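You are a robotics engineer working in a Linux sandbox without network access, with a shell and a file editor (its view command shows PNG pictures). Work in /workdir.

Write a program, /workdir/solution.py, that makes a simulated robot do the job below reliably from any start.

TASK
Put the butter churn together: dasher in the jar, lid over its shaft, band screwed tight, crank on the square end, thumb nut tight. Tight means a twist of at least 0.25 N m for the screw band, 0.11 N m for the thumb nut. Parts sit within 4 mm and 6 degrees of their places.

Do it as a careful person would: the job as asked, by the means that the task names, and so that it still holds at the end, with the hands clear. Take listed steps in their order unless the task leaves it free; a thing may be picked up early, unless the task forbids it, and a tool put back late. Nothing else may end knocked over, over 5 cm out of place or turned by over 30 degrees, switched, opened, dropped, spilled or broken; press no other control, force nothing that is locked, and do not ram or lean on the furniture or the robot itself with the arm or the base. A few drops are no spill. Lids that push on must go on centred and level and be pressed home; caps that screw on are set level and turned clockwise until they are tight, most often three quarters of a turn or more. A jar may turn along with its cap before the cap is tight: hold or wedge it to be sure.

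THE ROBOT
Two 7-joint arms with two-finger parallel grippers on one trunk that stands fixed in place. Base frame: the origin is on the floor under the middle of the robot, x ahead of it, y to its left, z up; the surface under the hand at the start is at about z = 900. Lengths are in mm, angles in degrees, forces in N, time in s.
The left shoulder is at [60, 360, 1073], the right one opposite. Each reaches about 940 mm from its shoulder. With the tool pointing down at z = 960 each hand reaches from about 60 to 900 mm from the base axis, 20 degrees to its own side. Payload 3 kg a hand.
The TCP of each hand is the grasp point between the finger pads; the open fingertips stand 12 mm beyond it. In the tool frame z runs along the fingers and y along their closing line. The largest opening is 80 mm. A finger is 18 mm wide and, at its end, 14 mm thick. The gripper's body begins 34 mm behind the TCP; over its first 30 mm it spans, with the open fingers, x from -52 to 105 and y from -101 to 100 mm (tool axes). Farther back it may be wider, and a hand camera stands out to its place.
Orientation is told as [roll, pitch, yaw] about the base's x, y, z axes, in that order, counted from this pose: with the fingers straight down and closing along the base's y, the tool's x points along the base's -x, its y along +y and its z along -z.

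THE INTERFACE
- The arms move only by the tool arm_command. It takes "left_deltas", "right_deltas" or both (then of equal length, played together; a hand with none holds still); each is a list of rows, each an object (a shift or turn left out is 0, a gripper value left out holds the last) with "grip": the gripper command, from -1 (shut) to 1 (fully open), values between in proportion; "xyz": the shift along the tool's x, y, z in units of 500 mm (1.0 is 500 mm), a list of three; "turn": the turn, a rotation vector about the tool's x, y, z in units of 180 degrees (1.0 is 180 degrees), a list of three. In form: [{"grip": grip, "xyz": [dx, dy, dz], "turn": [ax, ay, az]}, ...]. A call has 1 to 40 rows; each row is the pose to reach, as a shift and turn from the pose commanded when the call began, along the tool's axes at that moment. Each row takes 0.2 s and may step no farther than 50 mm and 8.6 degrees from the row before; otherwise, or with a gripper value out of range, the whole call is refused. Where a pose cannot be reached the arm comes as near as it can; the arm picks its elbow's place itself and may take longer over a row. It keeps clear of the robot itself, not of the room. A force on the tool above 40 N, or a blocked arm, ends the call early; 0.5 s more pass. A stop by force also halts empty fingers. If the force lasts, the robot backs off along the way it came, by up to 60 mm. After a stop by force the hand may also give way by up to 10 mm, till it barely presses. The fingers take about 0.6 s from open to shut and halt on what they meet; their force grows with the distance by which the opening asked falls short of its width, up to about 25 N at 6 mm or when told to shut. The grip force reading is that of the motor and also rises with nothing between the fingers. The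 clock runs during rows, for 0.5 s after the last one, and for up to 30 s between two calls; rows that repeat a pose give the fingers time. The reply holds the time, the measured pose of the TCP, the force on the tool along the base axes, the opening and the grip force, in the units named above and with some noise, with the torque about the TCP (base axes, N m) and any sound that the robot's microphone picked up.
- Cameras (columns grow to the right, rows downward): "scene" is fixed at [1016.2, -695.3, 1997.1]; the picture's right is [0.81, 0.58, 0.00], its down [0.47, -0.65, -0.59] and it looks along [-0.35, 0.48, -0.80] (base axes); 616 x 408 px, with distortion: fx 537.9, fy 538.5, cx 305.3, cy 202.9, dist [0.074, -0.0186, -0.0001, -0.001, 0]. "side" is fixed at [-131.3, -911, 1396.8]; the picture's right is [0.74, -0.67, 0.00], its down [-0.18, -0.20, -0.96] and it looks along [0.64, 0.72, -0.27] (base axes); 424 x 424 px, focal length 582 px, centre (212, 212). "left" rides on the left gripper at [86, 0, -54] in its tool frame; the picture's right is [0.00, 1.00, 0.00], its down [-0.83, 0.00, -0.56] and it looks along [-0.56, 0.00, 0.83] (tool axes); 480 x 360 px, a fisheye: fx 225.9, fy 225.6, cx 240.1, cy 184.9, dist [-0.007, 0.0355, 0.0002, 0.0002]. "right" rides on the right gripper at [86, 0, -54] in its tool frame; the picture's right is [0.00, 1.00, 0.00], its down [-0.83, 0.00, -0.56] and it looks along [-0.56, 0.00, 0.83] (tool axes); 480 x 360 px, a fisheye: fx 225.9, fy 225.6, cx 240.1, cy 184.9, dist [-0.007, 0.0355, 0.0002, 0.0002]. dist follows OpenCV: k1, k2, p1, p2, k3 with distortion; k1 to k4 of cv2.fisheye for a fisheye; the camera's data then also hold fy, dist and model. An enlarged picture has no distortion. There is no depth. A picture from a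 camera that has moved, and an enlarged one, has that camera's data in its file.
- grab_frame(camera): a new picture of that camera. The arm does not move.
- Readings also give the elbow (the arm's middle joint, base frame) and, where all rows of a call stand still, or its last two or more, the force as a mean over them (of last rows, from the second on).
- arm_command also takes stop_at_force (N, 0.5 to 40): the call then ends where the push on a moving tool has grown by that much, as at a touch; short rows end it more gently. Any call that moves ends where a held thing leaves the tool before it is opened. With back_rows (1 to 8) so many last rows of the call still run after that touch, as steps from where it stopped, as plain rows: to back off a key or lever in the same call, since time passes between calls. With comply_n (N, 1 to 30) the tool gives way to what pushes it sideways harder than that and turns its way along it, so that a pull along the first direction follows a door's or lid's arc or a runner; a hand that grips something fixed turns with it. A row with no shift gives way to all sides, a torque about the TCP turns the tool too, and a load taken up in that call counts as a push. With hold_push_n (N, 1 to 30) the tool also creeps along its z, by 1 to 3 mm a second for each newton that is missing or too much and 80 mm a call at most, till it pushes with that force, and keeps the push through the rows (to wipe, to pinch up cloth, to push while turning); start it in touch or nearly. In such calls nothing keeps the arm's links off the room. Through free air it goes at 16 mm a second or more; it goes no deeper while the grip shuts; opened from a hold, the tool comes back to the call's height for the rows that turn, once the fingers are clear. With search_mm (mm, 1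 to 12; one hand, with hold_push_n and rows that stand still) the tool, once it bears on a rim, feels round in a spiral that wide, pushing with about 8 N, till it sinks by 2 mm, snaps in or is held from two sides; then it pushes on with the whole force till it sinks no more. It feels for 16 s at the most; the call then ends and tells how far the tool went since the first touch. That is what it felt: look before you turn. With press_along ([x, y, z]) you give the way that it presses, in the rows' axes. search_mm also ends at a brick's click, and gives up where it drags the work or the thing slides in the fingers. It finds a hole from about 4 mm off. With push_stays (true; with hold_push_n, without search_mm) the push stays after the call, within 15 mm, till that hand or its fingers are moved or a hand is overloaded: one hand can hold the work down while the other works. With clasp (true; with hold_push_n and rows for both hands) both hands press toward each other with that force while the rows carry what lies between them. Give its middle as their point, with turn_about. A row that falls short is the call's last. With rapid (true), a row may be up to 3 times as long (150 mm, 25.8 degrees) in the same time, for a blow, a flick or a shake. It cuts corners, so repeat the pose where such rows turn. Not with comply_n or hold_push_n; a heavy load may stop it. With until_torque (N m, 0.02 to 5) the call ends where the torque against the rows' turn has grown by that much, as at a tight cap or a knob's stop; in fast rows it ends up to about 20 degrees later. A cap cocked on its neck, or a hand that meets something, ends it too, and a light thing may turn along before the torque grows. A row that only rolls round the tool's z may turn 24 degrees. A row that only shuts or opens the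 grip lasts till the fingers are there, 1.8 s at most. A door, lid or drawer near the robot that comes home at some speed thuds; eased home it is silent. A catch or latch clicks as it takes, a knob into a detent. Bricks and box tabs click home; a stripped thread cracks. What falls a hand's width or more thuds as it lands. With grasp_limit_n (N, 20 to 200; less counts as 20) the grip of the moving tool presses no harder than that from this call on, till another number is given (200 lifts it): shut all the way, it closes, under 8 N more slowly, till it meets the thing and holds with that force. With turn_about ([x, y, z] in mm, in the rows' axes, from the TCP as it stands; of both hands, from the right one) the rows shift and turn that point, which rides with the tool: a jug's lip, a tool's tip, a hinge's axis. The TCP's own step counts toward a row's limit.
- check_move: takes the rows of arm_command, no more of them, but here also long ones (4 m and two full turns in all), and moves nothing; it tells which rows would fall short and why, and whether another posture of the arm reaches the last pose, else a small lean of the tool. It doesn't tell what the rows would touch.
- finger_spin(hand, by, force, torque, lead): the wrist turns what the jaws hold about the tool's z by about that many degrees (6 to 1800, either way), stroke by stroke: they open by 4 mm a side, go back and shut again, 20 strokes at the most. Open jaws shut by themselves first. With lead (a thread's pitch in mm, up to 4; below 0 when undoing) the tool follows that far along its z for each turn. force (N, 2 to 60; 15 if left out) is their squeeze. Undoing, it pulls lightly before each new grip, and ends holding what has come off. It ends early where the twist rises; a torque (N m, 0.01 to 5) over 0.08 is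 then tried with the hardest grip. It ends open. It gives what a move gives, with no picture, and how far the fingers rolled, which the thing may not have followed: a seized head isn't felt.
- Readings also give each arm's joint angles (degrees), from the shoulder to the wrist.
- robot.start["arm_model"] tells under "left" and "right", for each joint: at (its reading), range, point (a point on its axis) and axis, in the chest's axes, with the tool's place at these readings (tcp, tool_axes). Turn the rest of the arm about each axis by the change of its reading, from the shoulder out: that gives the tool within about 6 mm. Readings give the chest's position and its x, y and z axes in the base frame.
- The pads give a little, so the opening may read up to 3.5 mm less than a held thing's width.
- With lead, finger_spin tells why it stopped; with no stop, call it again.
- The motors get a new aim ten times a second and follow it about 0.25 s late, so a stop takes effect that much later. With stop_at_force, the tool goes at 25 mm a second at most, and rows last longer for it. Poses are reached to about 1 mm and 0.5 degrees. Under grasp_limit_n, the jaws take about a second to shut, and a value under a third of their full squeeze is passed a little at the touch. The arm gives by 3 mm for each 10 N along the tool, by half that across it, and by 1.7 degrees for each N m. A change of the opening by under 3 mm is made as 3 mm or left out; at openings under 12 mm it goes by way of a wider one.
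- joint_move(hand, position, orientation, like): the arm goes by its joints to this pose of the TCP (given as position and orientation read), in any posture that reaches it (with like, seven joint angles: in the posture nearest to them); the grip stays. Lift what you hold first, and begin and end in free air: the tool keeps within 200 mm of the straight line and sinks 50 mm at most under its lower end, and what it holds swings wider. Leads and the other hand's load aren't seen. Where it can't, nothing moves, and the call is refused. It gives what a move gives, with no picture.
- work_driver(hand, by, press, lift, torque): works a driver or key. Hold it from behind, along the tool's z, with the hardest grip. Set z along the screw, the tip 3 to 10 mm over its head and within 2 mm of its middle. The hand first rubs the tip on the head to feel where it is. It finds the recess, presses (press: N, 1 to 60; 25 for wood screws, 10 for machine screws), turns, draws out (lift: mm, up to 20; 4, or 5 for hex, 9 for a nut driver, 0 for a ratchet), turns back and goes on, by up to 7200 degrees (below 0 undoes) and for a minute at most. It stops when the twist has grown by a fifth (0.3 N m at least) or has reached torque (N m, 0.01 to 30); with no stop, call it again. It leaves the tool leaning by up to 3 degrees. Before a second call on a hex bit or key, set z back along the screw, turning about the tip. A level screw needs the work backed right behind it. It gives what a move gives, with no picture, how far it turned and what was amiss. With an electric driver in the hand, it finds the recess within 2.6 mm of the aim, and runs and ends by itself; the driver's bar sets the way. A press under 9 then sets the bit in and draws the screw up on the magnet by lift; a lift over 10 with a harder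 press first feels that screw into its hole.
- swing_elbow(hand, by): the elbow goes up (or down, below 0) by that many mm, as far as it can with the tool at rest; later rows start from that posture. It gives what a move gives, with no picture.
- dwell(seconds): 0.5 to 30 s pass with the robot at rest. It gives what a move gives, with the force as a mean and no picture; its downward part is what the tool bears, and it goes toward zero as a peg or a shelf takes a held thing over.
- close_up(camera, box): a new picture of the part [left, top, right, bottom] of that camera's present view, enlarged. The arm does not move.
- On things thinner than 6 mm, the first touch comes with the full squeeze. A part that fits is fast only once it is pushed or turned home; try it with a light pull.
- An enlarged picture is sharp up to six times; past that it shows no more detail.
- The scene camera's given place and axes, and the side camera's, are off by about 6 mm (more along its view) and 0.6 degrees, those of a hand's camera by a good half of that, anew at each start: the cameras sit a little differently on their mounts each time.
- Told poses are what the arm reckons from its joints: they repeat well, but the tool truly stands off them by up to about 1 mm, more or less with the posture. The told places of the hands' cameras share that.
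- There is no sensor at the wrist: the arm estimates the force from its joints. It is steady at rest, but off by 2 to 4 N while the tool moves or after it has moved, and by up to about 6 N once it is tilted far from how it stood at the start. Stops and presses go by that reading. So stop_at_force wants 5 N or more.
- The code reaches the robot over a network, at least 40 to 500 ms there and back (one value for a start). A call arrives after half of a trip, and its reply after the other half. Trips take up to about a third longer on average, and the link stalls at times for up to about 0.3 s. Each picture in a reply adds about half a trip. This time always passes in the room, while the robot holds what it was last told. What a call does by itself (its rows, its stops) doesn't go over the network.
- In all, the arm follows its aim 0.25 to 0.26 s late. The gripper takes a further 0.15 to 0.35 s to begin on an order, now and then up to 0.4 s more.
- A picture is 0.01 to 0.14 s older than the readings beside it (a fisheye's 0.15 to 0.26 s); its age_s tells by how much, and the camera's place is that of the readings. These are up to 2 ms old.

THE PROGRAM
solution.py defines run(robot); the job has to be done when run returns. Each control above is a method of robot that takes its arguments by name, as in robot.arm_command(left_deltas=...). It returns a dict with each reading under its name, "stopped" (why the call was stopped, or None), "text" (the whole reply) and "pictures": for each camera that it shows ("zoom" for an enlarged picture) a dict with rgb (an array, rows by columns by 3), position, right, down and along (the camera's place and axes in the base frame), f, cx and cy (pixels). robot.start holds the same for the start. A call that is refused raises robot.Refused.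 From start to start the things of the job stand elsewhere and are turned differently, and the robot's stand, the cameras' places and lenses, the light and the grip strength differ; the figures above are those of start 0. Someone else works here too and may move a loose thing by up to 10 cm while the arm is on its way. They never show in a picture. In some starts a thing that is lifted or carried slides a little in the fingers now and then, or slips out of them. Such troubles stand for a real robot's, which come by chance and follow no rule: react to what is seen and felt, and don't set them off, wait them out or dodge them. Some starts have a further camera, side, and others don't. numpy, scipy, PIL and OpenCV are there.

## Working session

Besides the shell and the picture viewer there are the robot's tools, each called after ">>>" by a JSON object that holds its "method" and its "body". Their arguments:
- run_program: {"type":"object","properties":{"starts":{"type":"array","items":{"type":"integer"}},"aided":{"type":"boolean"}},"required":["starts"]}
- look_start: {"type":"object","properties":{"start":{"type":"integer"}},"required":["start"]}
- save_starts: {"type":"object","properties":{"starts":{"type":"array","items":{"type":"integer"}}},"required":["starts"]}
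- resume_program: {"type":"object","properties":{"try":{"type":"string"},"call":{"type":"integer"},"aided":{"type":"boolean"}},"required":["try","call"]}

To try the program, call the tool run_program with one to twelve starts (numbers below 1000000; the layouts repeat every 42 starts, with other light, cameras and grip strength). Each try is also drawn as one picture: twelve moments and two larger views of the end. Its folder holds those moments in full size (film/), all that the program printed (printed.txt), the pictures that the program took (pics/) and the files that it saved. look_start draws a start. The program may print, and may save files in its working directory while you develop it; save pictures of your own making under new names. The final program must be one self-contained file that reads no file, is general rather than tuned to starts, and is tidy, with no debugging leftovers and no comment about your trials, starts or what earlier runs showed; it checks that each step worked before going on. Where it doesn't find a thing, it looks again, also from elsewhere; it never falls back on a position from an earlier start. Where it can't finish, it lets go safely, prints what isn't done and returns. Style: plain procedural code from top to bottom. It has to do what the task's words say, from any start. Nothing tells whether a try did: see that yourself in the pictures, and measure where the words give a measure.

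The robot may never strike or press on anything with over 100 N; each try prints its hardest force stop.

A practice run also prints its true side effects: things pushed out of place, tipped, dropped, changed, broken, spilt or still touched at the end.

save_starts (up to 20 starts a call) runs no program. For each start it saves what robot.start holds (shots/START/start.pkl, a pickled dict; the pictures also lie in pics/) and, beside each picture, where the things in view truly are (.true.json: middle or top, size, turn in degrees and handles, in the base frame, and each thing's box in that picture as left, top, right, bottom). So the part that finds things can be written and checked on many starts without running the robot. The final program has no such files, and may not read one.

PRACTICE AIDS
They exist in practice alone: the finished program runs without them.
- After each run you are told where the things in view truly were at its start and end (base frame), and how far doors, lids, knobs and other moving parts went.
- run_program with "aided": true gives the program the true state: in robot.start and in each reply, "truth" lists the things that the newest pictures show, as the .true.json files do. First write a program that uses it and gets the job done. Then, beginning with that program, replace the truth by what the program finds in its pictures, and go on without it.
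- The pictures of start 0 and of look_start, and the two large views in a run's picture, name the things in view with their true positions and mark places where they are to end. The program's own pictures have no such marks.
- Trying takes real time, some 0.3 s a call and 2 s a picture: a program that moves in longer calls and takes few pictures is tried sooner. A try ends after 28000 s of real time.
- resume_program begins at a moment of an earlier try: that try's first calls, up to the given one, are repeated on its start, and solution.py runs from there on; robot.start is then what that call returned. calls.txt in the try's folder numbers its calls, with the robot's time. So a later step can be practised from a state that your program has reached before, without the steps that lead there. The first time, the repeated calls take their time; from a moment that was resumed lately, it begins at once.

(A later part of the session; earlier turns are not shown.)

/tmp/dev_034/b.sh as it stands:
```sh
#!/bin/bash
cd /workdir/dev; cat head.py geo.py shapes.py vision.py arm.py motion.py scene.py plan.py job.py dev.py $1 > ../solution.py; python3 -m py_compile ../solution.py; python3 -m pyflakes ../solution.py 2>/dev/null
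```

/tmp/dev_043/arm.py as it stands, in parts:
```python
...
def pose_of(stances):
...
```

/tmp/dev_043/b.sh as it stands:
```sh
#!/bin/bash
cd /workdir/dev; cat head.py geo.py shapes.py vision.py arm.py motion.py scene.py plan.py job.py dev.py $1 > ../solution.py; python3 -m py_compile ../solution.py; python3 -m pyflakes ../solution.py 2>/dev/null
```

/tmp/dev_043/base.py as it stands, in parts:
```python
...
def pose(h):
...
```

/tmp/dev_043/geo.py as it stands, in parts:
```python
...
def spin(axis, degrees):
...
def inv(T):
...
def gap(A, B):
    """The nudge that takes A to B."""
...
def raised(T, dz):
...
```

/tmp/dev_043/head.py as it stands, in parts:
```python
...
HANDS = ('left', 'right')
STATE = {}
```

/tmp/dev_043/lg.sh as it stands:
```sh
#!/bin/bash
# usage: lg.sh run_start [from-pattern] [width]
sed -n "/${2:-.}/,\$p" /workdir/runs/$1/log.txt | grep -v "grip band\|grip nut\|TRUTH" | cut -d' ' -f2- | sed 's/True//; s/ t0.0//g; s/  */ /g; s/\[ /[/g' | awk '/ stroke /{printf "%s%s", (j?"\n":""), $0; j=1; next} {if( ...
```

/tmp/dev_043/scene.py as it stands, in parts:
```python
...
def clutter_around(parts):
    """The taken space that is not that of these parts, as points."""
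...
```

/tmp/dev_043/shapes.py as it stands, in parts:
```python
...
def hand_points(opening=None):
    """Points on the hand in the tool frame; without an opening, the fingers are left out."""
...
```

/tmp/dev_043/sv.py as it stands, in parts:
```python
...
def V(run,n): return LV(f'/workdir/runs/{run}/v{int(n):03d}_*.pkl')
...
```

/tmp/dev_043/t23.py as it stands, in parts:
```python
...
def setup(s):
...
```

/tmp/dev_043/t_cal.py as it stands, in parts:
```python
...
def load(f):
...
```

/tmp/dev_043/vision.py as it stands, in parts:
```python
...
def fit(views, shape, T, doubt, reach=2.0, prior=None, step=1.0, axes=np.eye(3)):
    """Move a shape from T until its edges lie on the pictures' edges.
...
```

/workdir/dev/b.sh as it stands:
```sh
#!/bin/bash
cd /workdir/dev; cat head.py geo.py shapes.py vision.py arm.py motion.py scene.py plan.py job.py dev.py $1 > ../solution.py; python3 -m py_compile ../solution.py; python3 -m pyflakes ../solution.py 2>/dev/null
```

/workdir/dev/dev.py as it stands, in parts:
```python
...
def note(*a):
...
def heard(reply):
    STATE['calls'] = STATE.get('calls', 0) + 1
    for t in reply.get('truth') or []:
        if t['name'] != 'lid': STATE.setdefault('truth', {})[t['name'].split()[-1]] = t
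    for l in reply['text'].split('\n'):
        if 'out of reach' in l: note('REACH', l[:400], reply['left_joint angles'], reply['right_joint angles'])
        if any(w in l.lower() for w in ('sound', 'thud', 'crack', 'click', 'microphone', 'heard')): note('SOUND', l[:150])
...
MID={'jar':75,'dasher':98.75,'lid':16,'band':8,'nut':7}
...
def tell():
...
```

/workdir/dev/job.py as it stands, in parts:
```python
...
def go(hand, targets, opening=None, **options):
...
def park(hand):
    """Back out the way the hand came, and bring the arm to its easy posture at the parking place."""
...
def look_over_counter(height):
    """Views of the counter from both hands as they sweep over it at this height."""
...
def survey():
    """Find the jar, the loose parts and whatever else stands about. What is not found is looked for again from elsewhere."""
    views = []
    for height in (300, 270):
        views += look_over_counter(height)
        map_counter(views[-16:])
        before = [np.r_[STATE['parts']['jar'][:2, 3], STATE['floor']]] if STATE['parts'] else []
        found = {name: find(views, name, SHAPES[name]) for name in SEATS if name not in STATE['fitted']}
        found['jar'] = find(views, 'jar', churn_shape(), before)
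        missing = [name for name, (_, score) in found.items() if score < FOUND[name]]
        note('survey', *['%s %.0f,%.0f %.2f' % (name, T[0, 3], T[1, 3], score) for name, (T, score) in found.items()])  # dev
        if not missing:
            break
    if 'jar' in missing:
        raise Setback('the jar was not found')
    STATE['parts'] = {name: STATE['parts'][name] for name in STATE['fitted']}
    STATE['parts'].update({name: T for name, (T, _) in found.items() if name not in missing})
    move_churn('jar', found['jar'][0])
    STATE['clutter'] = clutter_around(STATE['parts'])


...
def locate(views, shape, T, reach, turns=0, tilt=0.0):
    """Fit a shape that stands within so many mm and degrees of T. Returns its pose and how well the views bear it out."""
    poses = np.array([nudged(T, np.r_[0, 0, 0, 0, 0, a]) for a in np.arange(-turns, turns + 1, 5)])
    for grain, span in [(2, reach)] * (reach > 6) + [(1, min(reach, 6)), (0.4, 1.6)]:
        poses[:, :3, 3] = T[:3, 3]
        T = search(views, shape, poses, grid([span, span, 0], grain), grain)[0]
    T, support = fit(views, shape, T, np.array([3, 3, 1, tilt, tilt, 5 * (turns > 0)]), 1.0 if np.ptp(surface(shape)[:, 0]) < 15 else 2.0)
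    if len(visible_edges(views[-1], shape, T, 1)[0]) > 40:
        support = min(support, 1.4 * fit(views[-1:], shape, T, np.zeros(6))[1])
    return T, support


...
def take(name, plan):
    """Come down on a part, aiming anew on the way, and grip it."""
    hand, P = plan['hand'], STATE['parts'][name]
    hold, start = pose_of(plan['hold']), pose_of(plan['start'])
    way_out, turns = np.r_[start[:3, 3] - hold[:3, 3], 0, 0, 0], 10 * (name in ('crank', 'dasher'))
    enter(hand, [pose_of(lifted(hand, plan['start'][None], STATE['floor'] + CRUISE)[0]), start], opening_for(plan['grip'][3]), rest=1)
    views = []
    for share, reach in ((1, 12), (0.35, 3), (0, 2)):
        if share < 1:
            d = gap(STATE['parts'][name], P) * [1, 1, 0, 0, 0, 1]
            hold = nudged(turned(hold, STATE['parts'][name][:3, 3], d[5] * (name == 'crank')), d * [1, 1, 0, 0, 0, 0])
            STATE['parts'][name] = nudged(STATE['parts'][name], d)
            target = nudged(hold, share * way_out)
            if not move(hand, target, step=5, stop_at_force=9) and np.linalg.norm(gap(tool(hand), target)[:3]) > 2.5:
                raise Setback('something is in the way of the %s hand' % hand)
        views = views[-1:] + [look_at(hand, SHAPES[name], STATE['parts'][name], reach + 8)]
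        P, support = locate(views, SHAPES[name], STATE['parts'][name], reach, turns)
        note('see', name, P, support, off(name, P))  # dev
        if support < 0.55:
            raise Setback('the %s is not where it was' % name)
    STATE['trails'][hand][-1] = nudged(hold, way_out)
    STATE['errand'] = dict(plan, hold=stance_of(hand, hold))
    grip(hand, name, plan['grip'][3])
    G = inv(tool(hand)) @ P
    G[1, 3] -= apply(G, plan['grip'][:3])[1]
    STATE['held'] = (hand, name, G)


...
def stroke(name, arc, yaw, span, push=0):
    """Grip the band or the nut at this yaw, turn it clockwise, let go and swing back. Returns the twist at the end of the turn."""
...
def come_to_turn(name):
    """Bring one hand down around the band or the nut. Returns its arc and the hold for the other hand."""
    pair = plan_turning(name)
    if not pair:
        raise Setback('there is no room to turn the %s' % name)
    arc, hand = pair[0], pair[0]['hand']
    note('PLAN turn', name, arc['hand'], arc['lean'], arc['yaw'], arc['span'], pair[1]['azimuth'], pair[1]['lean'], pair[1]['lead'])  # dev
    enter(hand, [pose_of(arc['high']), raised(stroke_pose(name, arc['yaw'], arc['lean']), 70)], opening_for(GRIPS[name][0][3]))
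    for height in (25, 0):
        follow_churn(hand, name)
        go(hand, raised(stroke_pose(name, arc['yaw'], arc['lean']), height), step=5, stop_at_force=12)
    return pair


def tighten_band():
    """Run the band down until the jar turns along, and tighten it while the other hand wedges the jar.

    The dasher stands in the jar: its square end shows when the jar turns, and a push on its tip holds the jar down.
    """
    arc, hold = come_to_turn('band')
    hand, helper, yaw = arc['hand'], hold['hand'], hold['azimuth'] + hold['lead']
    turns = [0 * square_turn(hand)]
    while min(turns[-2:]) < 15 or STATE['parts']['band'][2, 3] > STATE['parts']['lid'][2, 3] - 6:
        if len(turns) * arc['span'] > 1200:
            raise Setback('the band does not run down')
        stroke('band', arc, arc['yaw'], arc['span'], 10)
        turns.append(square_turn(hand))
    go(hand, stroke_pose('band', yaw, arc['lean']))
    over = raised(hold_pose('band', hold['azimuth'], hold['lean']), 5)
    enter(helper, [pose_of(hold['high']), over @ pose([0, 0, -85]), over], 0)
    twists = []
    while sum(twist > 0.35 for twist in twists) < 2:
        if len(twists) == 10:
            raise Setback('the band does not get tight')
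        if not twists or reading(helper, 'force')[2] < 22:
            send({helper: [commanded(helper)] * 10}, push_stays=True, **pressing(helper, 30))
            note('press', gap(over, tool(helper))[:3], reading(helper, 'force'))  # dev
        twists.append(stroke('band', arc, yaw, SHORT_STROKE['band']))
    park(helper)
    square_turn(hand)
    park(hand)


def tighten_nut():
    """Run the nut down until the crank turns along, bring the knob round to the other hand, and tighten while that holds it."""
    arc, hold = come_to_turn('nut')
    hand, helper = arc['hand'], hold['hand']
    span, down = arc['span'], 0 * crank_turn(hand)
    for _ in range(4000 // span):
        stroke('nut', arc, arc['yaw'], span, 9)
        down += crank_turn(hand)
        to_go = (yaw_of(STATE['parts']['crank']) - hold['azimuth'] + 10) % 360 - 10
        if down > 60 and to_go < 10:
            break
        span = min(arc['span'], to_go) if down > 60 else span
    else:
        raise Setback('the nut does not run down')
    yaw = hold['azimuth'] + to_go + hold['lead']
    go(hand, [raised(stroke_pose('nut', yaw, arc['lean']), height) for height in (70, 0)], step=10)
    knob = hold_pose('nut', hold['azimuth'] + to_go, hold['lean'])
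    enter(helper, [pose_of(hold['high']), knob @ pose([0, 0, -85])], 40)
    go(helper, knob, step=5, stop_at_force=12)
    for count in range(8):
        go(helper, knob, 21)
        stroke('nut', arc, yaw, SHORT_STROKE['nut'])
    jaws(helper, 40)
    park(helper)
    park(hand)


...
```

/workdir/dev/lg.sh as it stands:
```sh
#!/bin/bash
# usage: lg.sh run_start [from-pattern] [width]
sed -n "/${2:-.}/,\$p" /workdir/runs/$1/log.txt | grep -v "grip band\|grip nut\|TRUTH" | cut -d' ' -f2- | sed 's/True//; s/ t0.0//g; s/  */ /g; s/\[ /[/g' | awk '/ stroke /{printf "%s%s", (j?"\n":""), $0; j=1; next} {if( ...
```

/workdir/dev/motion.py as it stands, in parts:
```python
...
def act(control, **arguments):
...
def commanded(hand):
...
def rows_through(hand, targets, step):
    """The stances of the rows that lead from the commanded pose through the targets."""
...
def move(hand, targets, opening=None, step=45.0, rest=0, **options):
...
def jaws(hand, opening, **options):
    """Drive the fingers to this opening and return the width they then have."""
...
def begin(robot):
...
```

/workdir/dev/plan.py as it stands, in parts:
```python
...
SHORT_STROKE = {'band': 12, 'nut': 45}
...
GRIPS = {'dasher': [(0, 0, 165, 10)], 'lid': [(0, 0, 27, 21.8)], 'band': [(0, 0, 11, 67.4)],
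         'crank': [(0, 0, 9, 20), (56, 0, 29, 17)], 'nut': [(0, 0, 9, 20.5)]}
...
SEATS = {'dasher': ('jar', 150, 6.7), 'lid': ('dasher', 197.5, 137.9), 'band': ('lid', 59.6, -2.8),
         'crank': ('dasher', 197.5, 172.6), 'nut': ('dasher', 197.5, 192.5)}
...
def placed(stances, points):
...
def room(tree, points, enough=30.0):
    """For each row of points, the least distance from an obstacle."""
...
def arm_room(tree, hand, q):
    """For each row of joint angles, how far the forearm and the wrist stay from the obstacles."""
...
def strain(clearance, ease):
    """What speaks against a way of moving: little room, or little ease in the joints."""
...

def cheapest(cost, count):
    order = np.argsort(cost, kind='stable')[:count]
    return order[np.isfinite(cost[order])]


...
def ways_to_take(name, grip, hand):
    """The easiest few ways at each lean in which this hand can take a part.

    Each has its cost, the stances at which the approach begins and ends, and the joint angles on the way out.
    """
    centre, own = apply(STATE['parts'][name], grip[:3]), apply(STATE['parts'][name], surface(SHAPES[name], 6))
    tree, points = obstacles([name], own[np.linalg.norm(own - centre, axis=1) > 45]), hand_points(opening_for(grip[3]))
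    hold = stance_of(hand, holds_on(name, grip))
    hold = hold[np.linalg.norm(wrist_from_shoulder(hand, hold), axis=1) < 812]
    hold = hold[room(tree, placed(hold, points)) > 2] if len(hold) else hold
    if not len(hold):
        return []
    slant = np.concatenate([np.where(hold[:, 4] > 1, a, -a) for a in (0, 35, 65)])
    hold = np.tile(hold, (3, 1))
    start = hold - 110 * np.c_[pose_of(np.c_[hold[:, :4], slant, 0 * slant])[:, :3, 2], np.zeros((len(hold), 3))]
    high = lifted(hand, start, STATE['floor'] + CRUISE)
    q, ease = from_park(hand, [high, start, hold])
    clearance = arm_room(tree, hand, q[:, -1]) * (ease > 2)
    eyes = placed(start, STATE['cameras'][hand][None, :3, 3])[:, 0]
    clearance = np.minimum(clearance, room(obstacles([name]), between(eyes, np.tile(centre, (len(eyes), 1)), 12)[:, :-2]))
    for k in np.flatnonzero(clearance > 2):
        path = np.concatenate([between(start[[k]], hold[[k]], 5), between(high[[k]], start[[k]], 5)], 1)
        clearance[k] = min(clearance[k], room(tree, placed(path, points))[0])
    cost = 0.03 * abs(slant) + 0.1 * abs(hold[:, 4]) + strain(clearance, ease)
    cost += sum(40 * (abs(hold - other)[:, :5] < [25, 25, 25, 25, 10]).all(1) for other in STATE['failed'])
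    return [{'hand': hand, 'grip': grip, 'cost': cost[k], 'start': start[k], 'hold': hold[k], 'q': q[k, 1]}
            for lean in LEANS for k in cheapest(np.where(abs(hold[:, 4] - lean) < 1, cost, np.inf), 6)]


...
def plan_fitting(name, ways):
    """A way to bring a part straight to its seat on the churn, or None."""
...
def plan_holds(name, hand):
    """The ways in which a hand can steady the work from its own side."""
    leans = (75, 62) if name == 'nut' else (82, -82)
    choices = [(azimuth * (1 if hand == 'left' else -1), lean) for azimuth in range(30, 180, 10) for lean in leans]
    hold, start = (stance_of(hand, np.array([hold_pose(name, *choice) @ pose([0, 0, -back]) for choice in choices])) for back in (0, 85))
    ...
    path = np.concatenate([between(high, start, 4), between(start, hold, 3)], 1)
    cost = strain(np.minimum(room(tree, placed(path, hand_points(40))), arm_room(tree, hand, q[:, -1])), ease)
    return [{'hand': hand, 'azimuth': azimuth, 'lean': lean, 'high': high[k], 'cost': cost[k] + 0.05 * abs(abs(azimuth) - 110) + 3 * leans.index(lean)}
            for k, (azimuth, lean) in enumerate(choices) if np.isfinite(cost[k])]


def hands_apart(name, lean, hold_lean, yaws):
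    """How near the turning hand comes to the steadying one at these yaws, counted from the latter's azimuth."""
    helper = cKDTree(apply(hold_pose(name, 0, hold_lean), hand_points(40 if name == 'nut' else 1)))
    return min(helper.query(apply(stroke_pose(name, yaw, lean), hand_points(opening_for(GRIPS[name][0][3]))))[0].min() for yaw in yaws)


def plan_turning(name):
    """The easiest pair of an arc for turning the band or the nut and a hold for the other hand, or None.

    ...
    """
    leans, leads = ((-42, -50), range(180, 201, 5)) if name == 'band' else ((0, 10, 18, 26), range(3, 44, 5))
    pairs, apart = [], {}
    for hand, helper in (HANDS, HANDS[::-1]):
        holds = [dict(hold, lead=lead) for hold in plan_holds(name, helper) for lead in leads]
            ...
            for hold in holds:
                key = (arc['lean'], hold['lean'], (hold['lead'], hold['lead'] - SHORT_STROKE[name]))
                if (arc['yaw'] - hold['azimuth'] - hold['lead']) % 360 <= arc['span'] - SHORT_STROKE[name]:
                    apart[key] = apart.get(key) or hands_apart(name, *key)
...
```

View /workdir/v/a.png

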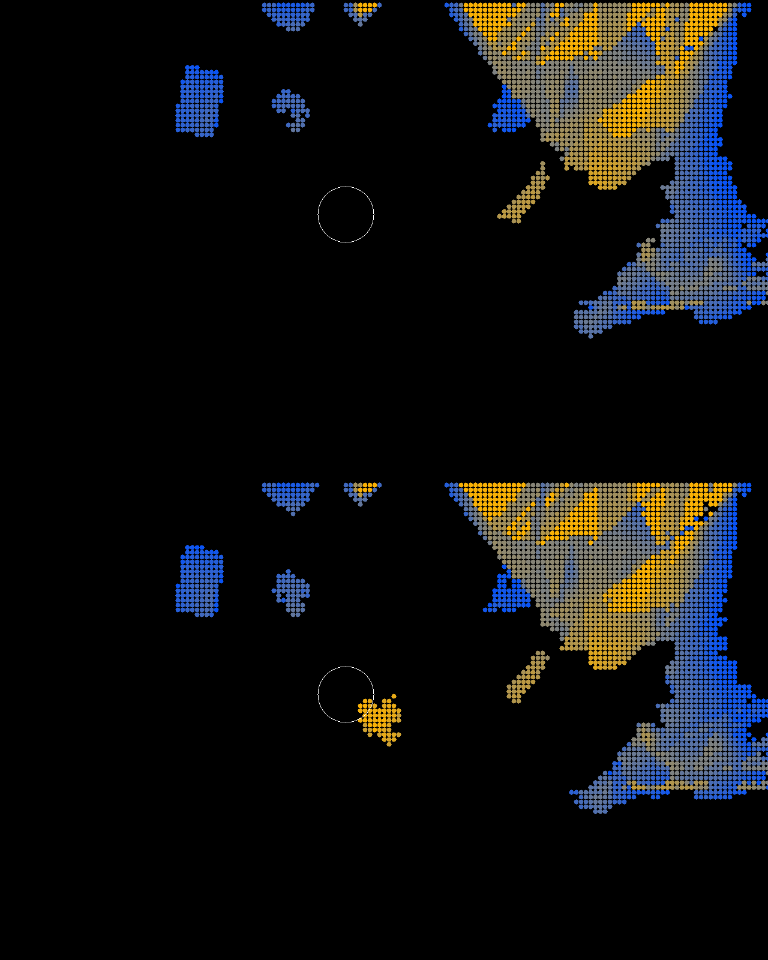

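```bash
cd /workdir/dev; for s in 2 3 4 5 7 12 18 25; do echo "== $s"; ./lg.sh 044_start$s "PLAN turn band" 150 | sed '/CHECKPOINT/q' | grep "stroke 12 \|press"; tail -n1 ../runs/044_start$s/log.txt | python3 -c "
import re,sys
l=sys.stdin.read(); y=dict((a,int(b)) for a,b in re.findall(r'(\w+)\[[^\]]*\]y(-?\d+)',l)); print('end rel',(y['band']-y['jar'])%360)"; done
```

```text
== 2
c212 v69 press [-1.28 -0.4 -6.48] [1.1 0. 30.3]
c215 v69 stroke 12 [-0.52 -1.21 0.26 -11.3 ] [1.9 1.6 3.1] 0.54 rel 325 jar -170 68.20 [1.6 -1.2 30. ] o0.02 d0.52
c220 v69 stroke 12 [-0.52 -0.61 -0.24 -10.9 ] [0.3 -1.4 1.8] 0.79 rel 325 jar -170 68.20 [1.6 -1.4 29.5] o0.00 d0.79 | (756.6 18.3 1037.2 y3.0) 0.94
end rel 325
== 3
c289 v112 press [-0.01 0.44 -5.48] [-3. -3.7 30.2]
c292 v112 stroke 12 [0.24 0.24 0.57 -10.78] [-1.3 -2.5 6.1] 0.63 rel 274 jar -170 68.40 [-2. -0.7 30.1] o0.07 d0.56
c297 v112 stroke 12 [-0.26 -0.66 0.17 -10.91] [-3.8 -2.3 2.6] 0.77 rel 274 jar -178 68.00 [0. 1.9 29.4] o-0.01 d0.78 | (511.1 209.0 1037.1 y38.9) 0.95
end rel 274
== 4
c223 v82 press [-0.8 -0.5 -6.23] [-0.7 -0.3 30.4]
c226 v82 stroke 12 [-1.3 -0.65 0.46 -10.65] [-0.1 -0.9 2.3] 0.84 rel 211 jar 45 67.90 [-3.2 0.1 31.3] o0.04 d0.80
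c231 v82 stroke 12 [-1.1 -0.45 -0.74 -11.05] [-3.2 0.2 0.8] 0.67 rel 211 jar 35 68.10 [-0.3 -0.9 29.5] o0.11 d0.56 | (737.5 -108.2 1037.2 y-2.7) 0.94
end rel 211
== 5
c314 v120 press [-0.71 -0.88 -6.18] [0.3 3.2 29.7]
c317 v120 stroke 12 [-1. -0. -0.35 -11.3 ] [-0.7 2.7 1.1] 0.68 rel 273 jar 15 67.70 [-0.8 3.2 30.2] o0.07 d0.61
c322 v120 stroke 12 [-0.9 -2.6 0.35 -11.48] [-3.8 -2.5 -2. ] 0.56 rel 274 jar 13 67.70 [-0.9 3.3 28.5] o0.18 d0.38 | (766.8 -75.1 1037.8 y-4.6) 0.93
end rel 274
== 7
c167 v62 press [0.46 0.17 -5.67] [0.4 -0.8 30.3]
c170 v62 stroke 12 [0.61 0.8 0.94 -10.59] [1.5 0.3 2.9] 0.94 rel 127 jar -10 67.50 [2. 0.9 29.5] o0.18 d0.76
c175 v62 stroke 12 [1.41 1.1 -0.16 -10.35] [1.1 1.5 2.3] 0.63 rel 126 jar -13 67.50 [3.4 0.1 29.1] o-0.11 d0.74 | (608.0 159.9 1037.9 y-3.3) 0.95
end rel 126
== 12
c245 v86 press [-0.54 -0.12 -5.16] [0.8 2.4 30. ]
c248 v86 stroke 12 [0.84 -0.09 -0.26 -10.68] [-0.6 -0.3 -4.2] 0.50 rel 82 jar -66 68.10 [1.2 2.9 29.6] o-0.24 d0.74
c253 v86 stroke 12 [0.54 0.31 1.04 -10.47] [-0.5 0.4 -2.7] 0.58 rel 82 jar -70 67.90 [1.1 3.3 29.1] o0.04 d0.54 | (762.0 67.1 1037.4 y8.7) 0.97
end rel 82
== 18
c222 v71 press [0.27 -0.1 -4.71] [-1.3 -1. 29.1]
c225 v71 stroke 12 [1.31 1.13 -0.94 -11.11] [-1.1 -0.6 -1.8] 0.51 rel 168 jar 115 68.00 [-0.6 0.5 29.1] o0.07 d0.44
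c230 v71 stroke 12 [1.01 0.63 -0.04 -10.98] [-4.8 1.5 1. ] 0.79 rel 167 jar 105 67.70 [-1. -0.1 28.9] o0.03 d0.76 | (753.2 48.2 1036.8 y54.2) 0.92
end rel 167
== 25
c184 v65 press [-0.93 0.2 -5.21] [-1. -2.7 30.5]
c187 v65 stroke 12 [0.63 0.45 -0.07 -10.57] [-2.1 2. 0.6] 0.70 rel 325 jar 174 68.00 [-0.1 -0.4 30.7] o-0.06 d0.76
c192 v65 stroke 12 [0.23 -0.35 -0.07 -10.45] [-3.8 -0.7 0. ] 0.79 rel 324 jar 168 67.80 [2.6 2.3 30.7] o-0.06 d0.85 | (708.8 85.9 1037.4 y-2.9) 0.96
end rel 324
```

```bash
cd /workdir/dev; python3 - <<'F'
import sys; sys.argv=['x','x']
exec(open('sv.py').read())
v=V('044_start18',87)
for k,t in v['truth'].items(): print(k,t)
F
grep -h -B3 -A2 "left the tool\|slipped" ../runs/04[0-3]*/log.txt | cut -c1-200 | head -50
```

```text
jar {'name': 'cinnamon sugar jar', 'centre': [993.0, -631.0, 981.0], 'size': [87.0, 87.0, 163.0], 'yaw': -90.0, 'tilt': 0, 'foot_top_z': [900.0, 1063.0]}
dasher {'name': 'wooden dasher', 'centre': [753.0, 50.0, 1006.0], 'size': [51.0, 51.0, 198.0], 'yaw': 169.0, 'tilt': 2, 'foot_top_z': [907.0, 1106.0]}
lid {'name': 'churn lid', 'centre': [753.0, 48.0, 1061.0], 'size': [62.0, 62.0, 32.0], 'yaw': -171.0, 'tilt': 0, 'foot_top_z': [1045.0, 1077.0]}
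crank {'name': 'crank', 'centre': [783.0, 41.0, 1098.0], 'size': [74.0, 19.0, 42.0], 'yaw': -10.0, 'tilt': 8, 'foot_top_z': [1072.0, 1125.0]}
band {'name': 'screw band', 'centre': [753.0, 48.0, 1046.0], 'size': [69.0, 69.0, 16.0], 'yaw': -89.0, 'tilt': 0, 'foot_top_z': [1038.0, 1054.0]}
nut {'name': 'thumb nut', 'centre': [810.0, -335.0, 907.0], 'size': [21.0, 21.0, 14.0], 'yaw': 62.0, 'tilt': 0, 'foot_top_z': [900.0, 914.0]}
strainer {'name': 'mesh strainer', 'centre': [970.0, -341.0, 1018.0], 'size': [409.0, 208.0, 85.0], 'yaw': -38.0, 'tilt': 0, 'foot_top_z': [975.0, 1061.0]}
bowl {'name': 'mixing bowl', 'centre': [1011.0, -374.0, 974.0], 'size': [244.0, 240.0, 149.0], 'yaw': -90.0, 'tilt': 0, 'foot_top_z': [900.0, 1049.0]}
shaker {'name': 'salt shaker', 'centre': [966.0, -494.0, 935.0], 'size': [38.0, 38.0, 70.0], 'yaw': -90.0, 'tilt': 0, 'foot_top_z': [900.0, 970.0]}
sponge {'name': 'sponge', 'centre': [1000.0, 310.0, 916.0], 'corners': [[1049.0, 331.0, 903.0], [961.0, 347.0, 903.0], [951.0, 288.0, 917.0], [1039.0, 273.0, 929.0]], 'top_z': 932.0}
cup {'name': 'measuring cup', 'centre': [1020.0, 140.0, 926.0], 'size': [165.0, 78.0, 52.0], 'yaw': -15.0, 'tilt': 0, 'foot_top_z': [900.0, 952.0], 'handles': [[1067.0, 127.0, 950.0]]}
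spoon {'name': 'spoon', 'centre': [1010.0, 20.0, 909.0], 'size': [189.0, 39.0, 18.0], 'yaw': 10.0, 'tilt': 0, 'foot_top_z': [900.0, 918.0], 'handles': [[984.0, 15.0, 908.0]]}
drawer {'name': 'top drawer', 'centre': [895.0, 75.0, 778.0], 'handles': [[668.0, 75.0, 796.0]], 'moves': 'slides', 'axis': [-1.0, 0.0, 0.0], 'now': 0.0, 'shut_open': [0.0, 465.0]}
dish {'name': 'raisin dish', 'centre': [1180.0, 160.0, 923.0], 'size': [90.0, 88.0, 46.0], 'yaw': -90.0, 'tilt': 0, 'foot_top_z': [900.0, 946.0]}
carton {'name': 'heavy cream carton', 'centre': [1180.0, 40.0, 966.0], 'size': [57.0, 57.0, 133.0], 'yaw': -55.0, 'tilt': 0, 'foot_top_z': [900.0, 1033.0]}
soap {'name': 'dish soap', 'centre': [1200.0, 340.0, 1012.0], 'size': [78.0, 50.0, 225.0], 'yaw': -10.0, 'tilt': 0, 'foot_top_z': [900.0, 1125.0]}
platter {'name': 'oval stoneware platter', 'centre': [1190.0, -217.0, 910.0], 'size': [211.0, 306.0, 20.0], 'yaw': -40.0, 'tilt': 0, 'foot_top_z': [900.0, 921.0]}
canister {'name': 'stoneware canister', 'centre': [1227.0, -183.0, 1000.0], 'size': [158.0, 154.0, 158.0], 'yaw': -22.0, 'tilt': 0, 'foot_top_z': [920.0, 1079.0]}
spatula {'name': 'silicone spatula', 'centre': [900.0, -125.0, 766.0], 'size': [266.0, 54.0, 13.0], 'yaw': 0.0, 'tilt': 0, 'foot_top_z': [759.0, 773.0], 'handles': [[851.0, -125.0, 767.0]]}
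bottle {'name': 'syrup bottle', 'centre': [1216.0, -451.0, 1014.0], 'size': [55.0, 55.0, 228.0], 'yaw': -125.0, 'tilt': 0, 'foot_top_z': [900.0, 1128.0]}
117 c62 v32 see lid (689.0 124.8 901.1 y-0.0 t0.0) 0.91
120 c64 v33 see lid (689.0 124.9 901.1 y-0.0 t0.0) 0.84
122 c65 v33 grip lid 20.60 22.50
124 c66 v33 SETBACK the left hand did not get there (stopped in row 6 (left hand): the held thing left the tool; the commanded pose is now the measured one)
131 c71 v33 TRUTH jar[688, -37, 975]y-37t0 dasher[687, -36, 1006]y-86t0 lid[699, 101, 916]y-18t0 band[757, -218, 908]y145t0 crank[809, -8, 921]y76t0 nut[706, -318, 907]y-170t0
179 c101 v49 survey lid 699,101 0.80 band 757,-218 0.81 crank 802,-34 0.68 nut 707,-317 0.75 jar 687,-36 0.38
--
555 c284 v114 see nut (733.4 44.1 900.8 y-5.0 t0.0) 0.70
557 c285 v114 grip nut 19.00 23.50
559 c286 v114 SOUND heard: thud
559 c286 v114 SETBACK the right hand did not get there (stopped in row 7 (right hand): the held thing left the tool; the commanded pose is now the measured one)
569 c292 v114 TRUTH jar[510, 205, 975]y83t0 dasher[509, 205, 1006]y76t1 lid[509, 205, 1061]y179t0 band[510, 205, 1046]y-38t0 crank[517, 233, 1098]y76t7 nut[703, -35, 907]y72t0
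605 c322 v130 survey nut 703,-35 0.70 jar 510,204 0.49
```

```bash
cd /workdir/dev; python3 - <<'F'
import re
def sub(f,a,b,n=1):
    s=open(f).read(); assert s.count(a)>=1,(f,a); open(f,'w').write(s.replace(a,b) if n==0 else s.replace(a,b,n))
sub('job.py',"1.4 * fit(views[-1:], shape, T, np.zeros(6))[1])","1.4 * fit(views[-1:], shape, T, np.array([1, 1, 1, 0, 0, 0]))[1])")
sub('job.py',"if not move(hand, target, step=5, stop_at_force=9)","if not move(hand, target, step=5, rest=1, stop_at_force=9)")
sub('job.py',"arc['lean']), height), step=5, stop_at_force=12)","arc['lean']), height), step=5, rest=1, stop_at_force=12)")
sub('job.py',"""    STATE['clutter'] = clutter_around(STATE['parts'])
""","""    clutter = clutter_around(STATE['parts'])
    if STATE['fitted']:
        shaded = np.linalg.norm(clutter[:, :2] - STATE['parts']['jar'][:2, 3], axis=1) < 150
        clutter = clutter[~shaded | (cKDTree(STATE['clutter']).query(clutter)[0] < 12)]
    STATE['clutter'] = clutter
""")
sub('plan.py',"""    cost = strain(np.minimum(room(tree, placed(path, hand_points(40))), arm_room(tree, hand, q[:, -1])), ease)
""","""    cost = strain(np.minimum(room(tree, placed(path, hand_points(40))), arm_room(tree, hand, q[:, -1])), ease)
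    if name == 'nut':
        cost = ndimage.maximum_filter1d(cost.reshape(-1, len(leans)), 3, axis=0).ravel()
""")
sub('plan.py',"""                if (arc['yaw'] - hold['azimuth'] - hold['lead']) % 360 <= arc['span'] - SHORT_STROKE[name]:""",
"""                if margin <= (arc['yaw'] - hold['azimuth'] - hold['lead']) % 360 <= arc['span'] - SHORT_STROKE[name] - margin:""")
sub('plan.py',"""    pairs, apart = [], {}
""","""    pairs, apart, margin = [], {}, 8 * (name == 'nut')
""")
sub('job.py',"""    for count in range(8):
        go(helper, knob, 21)
        stroke('nut', arc, yaw, SHORT_STROKE['nut'])
""","""    for span in [45] * 5 + [8, 14, 20, 14, 28]:
        go(helper, knob, 21)
        stroke('nut', arc, yaw, span)
""")
sub('dev.py',"""        if t['name'] != 'lid': STATE""","""        if t['name'] in ('churn jar', 'wooden dasher', 'churn lid', 'crank', 'screw band', 'thumb nut'): STATE""")
F
cat t27.py; cat t23.py | head -30; python3 t27.py 2>&1 | cut -c1-200
```

```text
import sys; sys.argv=['x']
exec(open('/workdir/dev/t23.py').read())
f=lambda d:' '.join(f"{k}={round(float(v)) if k!='hand' else v}" for k,v in d.items() if k!='high')
for s in S:
    setup(s); STATE['fitted']=[]; t=time.time()
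    for n in SEATS:
        g,e,z=SEATS[n]; STATE['parts'][n]=raised(STATE['parts'][g],z); STATE['fitted'].append(n)
        if n in('band','nut'): print(s,n,STATE['parts']['jar'][:2,3],*map(f,plan_turning(n) or []),sep=' | ')
print(STATE['arms']['left']['range'])
__name__='x'; exec(open('/workdir/dev/t20.py').read()); exec(open('/workdir/dev/arm.py').read()); exec(open('/workdir/dev/plan.py').read())
def setup(s):
    st=pickle.load(open(f'/workdir/shots/{s}/start.pkl','rb'))
    STATE.update(arms=st['arm_model'],chest=pose(st['chest position'],np.array(st['chest axes']).T),margin=10)
    STATE['cameras']={h:pose([86,0,-54]) for h in HANDS}
    STATE['postures']={h:follow(h,np.array(EASY_POSTURE),np.array([[PARKED[h]]*6]))[0][0,-1] for h in HANDS}
    T,V=data(s); f=f'/tmp/map{s}.pkl'
    if not os.path.exists(f): map_counter(V); pickle.dump((STATE['taken'],STATE['counter']),open(f,'wb'))
    STATE['taken'],STATE['counter']=pickle.load(open(f,'rb'))
    STATE['parts']={n:foot(n,T) for n in SHAPES}
    STATE['clutter']=clutter_around(STATE['parts'])
def show(name,p,t): print(f"  {'RELAY ' if p.get('relay') else ''}{name:6s} {p['hand']:5s} {'knob' if p['grip'][0] else ''} cost {p['cost']:.1f} pick {p['hold'][:5].round()} via {(p['start']-p['hold'])[:3].round()} to {p['seat'][[0,1,3]].round()}",np.round(p['dbg']),'%.0fs'%(time.time()-t))
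if len(sys.argv)>1 and sys.argv[1]=='go':
  for s in [int(a) for a in sys.argv[2:]] or S:
    setup(s); J=STATE['parts']['jar']; print('start',s,J[:2,3],[int(np.linalg.norm(J[:2,3]-shoulder(h)[:2])) for h in HANDS],len(STATE['clutter']))
    for name in SEATS:
        for k in range(3):
            t=time.time(); p=plan_errand(name)
            if not p: print('  ',name,'NONE',STATE['parts'][name][:2,3]); g,e,z=SEATS[name]; STATE['parts'][name]=raised(STATE['parts'][g],z); break
            show(name,p,t); STATE['parts'][name]=p['goal']
            if not p.get('relay'): break
0 | band | [662. -11.] | hand=left lean=-50 yaw=-110 span=140 cost=26 | hand=right azimuth=-70 lean=82 cost=13 lead=195
0 | nut | [662. -11.] | hand=right lean=0 yaw=150 span=160 cost=19 | hand=left azimuth=110 lean=75 cost=0 lead=23
2 | band | [755.  25.] | hand=right lean=-50 yaw=-80 span=40 cost=82 | hand=left azimuth=90 lean=82 cost=1 lead=190
2 | nut | [755.  25.] | hand=left lean=26 yaw=30 span=130 cost=25 | hand=right azimuth=-90 lean=75 cost=112 lead=43
3 | band | [508. 197.] | hand=left lean=-50 yaw=80 span=140 cost=21 | hand=right azimuth=-110 lean=82 cost=0 lead=190
3 | nut | [508. 197.] | hand=left lean=0 yaw=-40 span=160 cost=19 | hand=right azimuth=-100 lean=75 cost=0 lead=23
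5 | band | [762. -71.] | hand=right lean=-50 yaw=-70 span=60 cost=56 | hand=left azimuth=100 lean=82 cost=0 lead=190
5 | nut | [762. -71.]
8 | band | [649.   1.] | hand=left lean=-50 yaw=-110 span=140 cost=24 | hand=right azimuth=-70 lean=-82 cost=12 lead=195
8 | nut | [649.   1.] | hand=left lean=0 yaw=-70 span=160 cost=19 | hand=right azimuth=-110 lean=75 cost=0 lead=23
9 | band | [555.  68.] | hand=left lean=-50 yaw=80 span=140 cost=26 | hand=right azimuth=-110 lean=82 cost=0 lead=190
9 | nut | [555.  68.] | hand=left lean=0 yaw=-50 span=160 cost=19 | hand=right azimuth=-110 lean=75 cost=0 lead=23
12 | band | [761.  63.] | hand=left lean=-50 yaw=110 span=40 cost=77 | hand=right azimuth=-110 lean=82 cost=0 lead=195
12 | nut | [761.  63.] | hand=left lean=26 yaw=40 span=140 cost=23 | hand=right azimuth=-90 lean=62 cost=7 lead=43
15 | band | [ 636. -123.] | hand=right lean=-50 yaw=-30 span=130 cost=30 | hand=left azimuth=110 lean=82 cost=0 lead=190
15 | nut | [ 636. -123.] | hand=right lean=0 yaw=150 span=160 cost=19 | hand=left azimuth=110 lean=75 cost=0 lead=23
17 | band | [586. 279.] | hand=left lean=-50 yaw=80 span=140 cost=21 | hand=right azimuth=-110 lean=82 cost=0 lead=190
17 | nut | [586. 279.] | hand=left lean=0 yaw=-30 span=160 cost=19 | hand=right azimuth=-100 lean=75 cost=0 lead=23
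18 | band | [752.  45.] | hand=left lean=-50 yaw=110 span=40 cost=77 | hand=right azimuth=-100 lean=82 cost=0 lead=190
18 | nut | [752.  45.] | hand=left lean=26 yaw=30 span=130 cost=24 | hand=right azimuth=-90 lean=62 cost=5 lead=43
25 | band | [710.  81.] | hand=left lean=-50 yaw=110 span=60 cost=52 | hand=right azimuth=-110 lean=82 cost=0 lead=190
25 | nut | [710.  81.] | hand=left lean=0 yaw=-60 span=160 cost=20 | hand=right azimuth=-110 lean=75 cost=0 lead=23
28 | band | [663. -98.] | hand=right lean=-50 yaw=-60 span=60 cost=49 | hand=left azimuth=110 lean=82 cost=0 lead=190
28 | nut | [663. -98.] | hand=right lean=0 yaw=150 span=160 cost=19 | hand=left azimuth=110 lean=75 cost=0 lead=23
[[-164.0, 164.0], [-99.0, 99.0], [-164.0, 164.0], [6.0, 174.0], [-164.0, 164.0], [-33.0, 179.0], [-209.0, 119.0]]
```

```bash
cd /workdir/dev; python3 - <<'F'
def sub(f,a,b,n=1):
    s=open(f).read(); assert s.count(a)>=1,(f,a); open(f,'w').write(s.replace(a,b) if n==0 else s.replace(a,b,n))
sub('plan.py',"""    if name == 'nut':
        cost = ndimage.maximum_filter1d(cost.reshape(-1, len(leans)), 3, axis=0).ravel()
""","""    cost += tried(hold)
""")
sub('plan.py',"""                if margin <= (arc['yaw'] - hold['azimuth'] - hold['lead']) % 360 <= arc['span'] - SHORT_STROKE[name] - margin:""","""                if (arc['yaw'] - hold['azimuth'] - hold['lead']) % 360 <= arc['span'] - SHORT_STROKE[name]:""")
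sub('plan.py',"""    pairs, apart, margin = [], {}, 8 * (name == 'nut')
""","""    pairs, apart = [], {}
""")
sub('plan.py',"""    cost = 0.03 * abs(slant) + 0.1 * abs(hold[:, 4]) + strain(clearance, ease)
    cost += sum(40 * (abs(hold - other)[:, :5] < [25, 25, 25, 25, 10]).all(1) for other in STATE['failed'])
""","""    cost = 0.03 * abs(slant) + 0.1 * abs(hold[:, 4]) + strain(clearance, ease) + tried(hold)
""")
sub('plan.py',"""def cheapest(""",'''def tried(stances):
    """What speaks against stances like those with which a step has failed."""
    return sum(40 * (abs(stances - other)[:, :5] < [25, 25, 25, 15, 10]).all(1) for other in STATE['failed'])


def cheapest(''')
sub('plan.py',"""'lean': lean, 'high': high[k], 'cost'""","""'lean': lean, 'hold': hold[k], 'high': high[k],
             'cost'""")
sub('plan.py',"hand_points(40))), arm_room","hand_points(48))), arm_room")
sub('plan.py',"hand_points(40 if name","hand_points(48 if name")
sub('job.py',"""    yaw = hold['azimuth'] + to_go + hold['lead']
""","""    yaw = hold['azimuth'] + hold['lead']
""")
sub('job.py',"hold['azimuth'] + to_go, hold['lean'])","hold['azimuth'], hold['lean'])")
sub('job.py',"knob @ pose([0, 0, -85])], 40)","knob @ pose([0, 0, -85])], 48)")
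sub('job.py',"""    arc, hand = pair[0], pair[0]['hand']
""","""    arc, hand = pair[0], pair[0]['hand']
    STATE['failed'].append(pair[1]['hold'])
""")
F
python3 - <<'F'
import json,glob
for s in range(42):
    f=glob.glob(f'/workdir/shots/{s}/pics/*scene.true.json')
    if f:
        T=json.load(open(f[0])); T=T if isinstance(T,list) else T.get('things',T)
        print(s,[t['centre'][:2] for t in T if t['name']=='churn jar'],end='; ')
F
cat > t43.py <<'F'
import sys; sys.argv=['x']
exec(open('/workdir/dev/t23.py').read())
setup(12); STATE['clutter']=np.array([[2000,0,900.]])
J=STATE['parts']['jar']
for x in (740,770,800):
  for y in (-150,-75,0,40,120,250):
    STATE['parts']={'jar':pose([x,y,901])}; STATE['fitted']=[]; out=[]
    for n in SEATS:
        g,e,z=SEATS[n]; STATE['parts'][n]=raised(STATE['parts'][g],z); STATE['fitted'].append(n)
        if n in('band','nut'):
            p=plan_turning(n); out.append(p and (p[0]['hand'][0],p[0]['lean'],int(p[0]['span']),round(p[0]['cost']),round(p[1]['cost'])))
    print(x,y,out,flush=True)
F
python3 t43.py
```

```text
0 [[662.0, -11.0]]; 1 [[688.0, -37.0]]; 2 [[755.0, 25.0]]; 3 [[508.0, 197.0]]; 4 [[733.0, -99.0]]; 5 [[762.0, -71.0]]; 6 [[669.0, -41.0]]; 7 [[611.0, 155.0]]; 8 [[649.0, 1.0]]; 9 [[555.0, 68.0]]; 10 [[590.0, 56.0]]; 11 [[661.0, -7.0]]; 12 [[761.0, 63.0]]; 13 [[672.0, 7.0]]; 14 [[592.0, 46.0]]; 15 [[636.0, -123.0]]; 16 [[719.0, -54.0]]; 17 [[586.0, 279.0]]; 18 [[752.0, 45.0]]; 19 [[573.0, 4.0]]; 20 [[537.0, 13.0]]; 21 [[609.0, 13.0]]; 22 [[645.0, -34.0]]; 23 [[709.0, -19.0]]; 24 [[583.0, 160.0]]; 25 [[710.0, 81.0]]; 26 [[620.0, 140.0]]; 27 [[711.0, 1.0]]; 28 [[663.0, -98.0]]; 29 [[695.0, 54.0]]; Traceback (most recent call last):
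  File "/workdir/dev/t43.py", line 11, in <module>
    p=plan_turning(n); out.append(p and (p[0]['hand'][0],p[0]['lean'],int(p[0]['span']),round(p[0]['cost']),round(p[1]['cost'])))
  File "<string>", line 285, in plan_turning
  File "<string>", line 264, in plan_holds
  File "<string>", line 63, in tried
KeyError: 'failed'
```

```bash
cd /workdir/dev; sed -i "s/margin=10)/margin=10,failed=[])/" t23.py; python3 t43.py
```

```text
740 -150 [('r', -50, 60, 50, 0), ('r', 0, 160, 20, 0)]
740 -75 [('r', -50, 60, 51, 0), ('r', 26, 160, 20, 2)]
740 0 [('r', -50, 50, 62, 0), ('l', 26, 130, 25, 2)]
740 40 [('r', -50, 50, 72, 0), ('l', 18, 140, 24, 2)]
740 120 [('l', -50, 50, 60, 0), ('l', 10, 160, 19, 1)]
740 250 [('l', -50, 60, 50, 3), ('l', 0, 160, 19, 0)]
770 -150 [('r', -50, 60, 52, 2), ('r', 26, 160, 29, 1)]
770 -75 [('r', -50, 50, 63, 1), ('r', 26, 150, 26, 4)]
770 0 [('r', -50, 40, 79, 1), ('l', 26, 110, 33, 3)]
770 40 [('l', -50, 40, 79, 0), ('l', 26, 120, 28, 3)]
770 120 [('l', -50, 40, 75, 0), ('l', 18, 160, 25, 1)]
770 250 [None, ('l', 0, 160, 22, 0)]
800 -150 [('r', -50, 60, 56, 2), None]
800 -75 [('r', -50, 40, 81, 2), None]
800 0 [None, None]
800 40 [None, None]
800 120 [None, None]
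800 250 [None, None]
```

```bash
cd /workdir/dev; cat > e30.py <<'F'

def true_pose(name):
    t = STATE['truth'][name]; R = spin('z', t['yaw'])
    return pose(np.array(t['centre']) - R @ ([27.2, 0, 21] if name == 'crank' else [0, 0, MID[name]]) + [0, 0, 1], R)
def run(robot):
    begin(robot); survey()
    rng = np.random.default_rng(int(STATE['parts']['jar'][0, 3]))
    for name in ['nut', 'crank', 'band', 'lid', 'dasher']:
        for k in range(3):
            try:
                plan = plan_fitting(name, [way for hand in HANDS for way in ways_to_take(name, GRIPS[name][0], hand)])
                if not plan: break
                take(name, plan); hand = plan['hand']
                up = rng.uniform(60, 170)
                way = rows_through(hand, [STATE['trails'][hand][-1], pose_of(plan['high'])], 30)
                rows = list(pose_of(np.array(way)))
                steps = [gap(np.eye(4), inv(commanded(hand)) @ T) for T in rows]
                act('arm_command', **{hand + '_deltas': [dict(grip=-1 if T[2, 3] < plan['hold'][2] + up - 30 else 1, xyz=(d[:3] / 500).tolist(), turn=(d[3:] / 180).tolist()) for d, T in zip(steps, rows)]})
                STATE['aims'].pop(hand); STATE['held'] = None; STATE['trails'][hand] = []
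                park(hand); tell(); t = STATE['truth'][name]
                note('DROP', name, round(up), STATE['parts'][name][:2, 3], t)
                STATE['parts'][name] = true_pose(name)
                if t['tilt'] > 5: break
            except Setback as why:
                note('SETBACK', why); jaws(plan['hand'], 80); park(plan['hand']); tell(); STATE['parts'][name] = true_pose(name)
    look_over_counter(300); tell()
F
./b.sh e30.py
```

```text
(no output)
```

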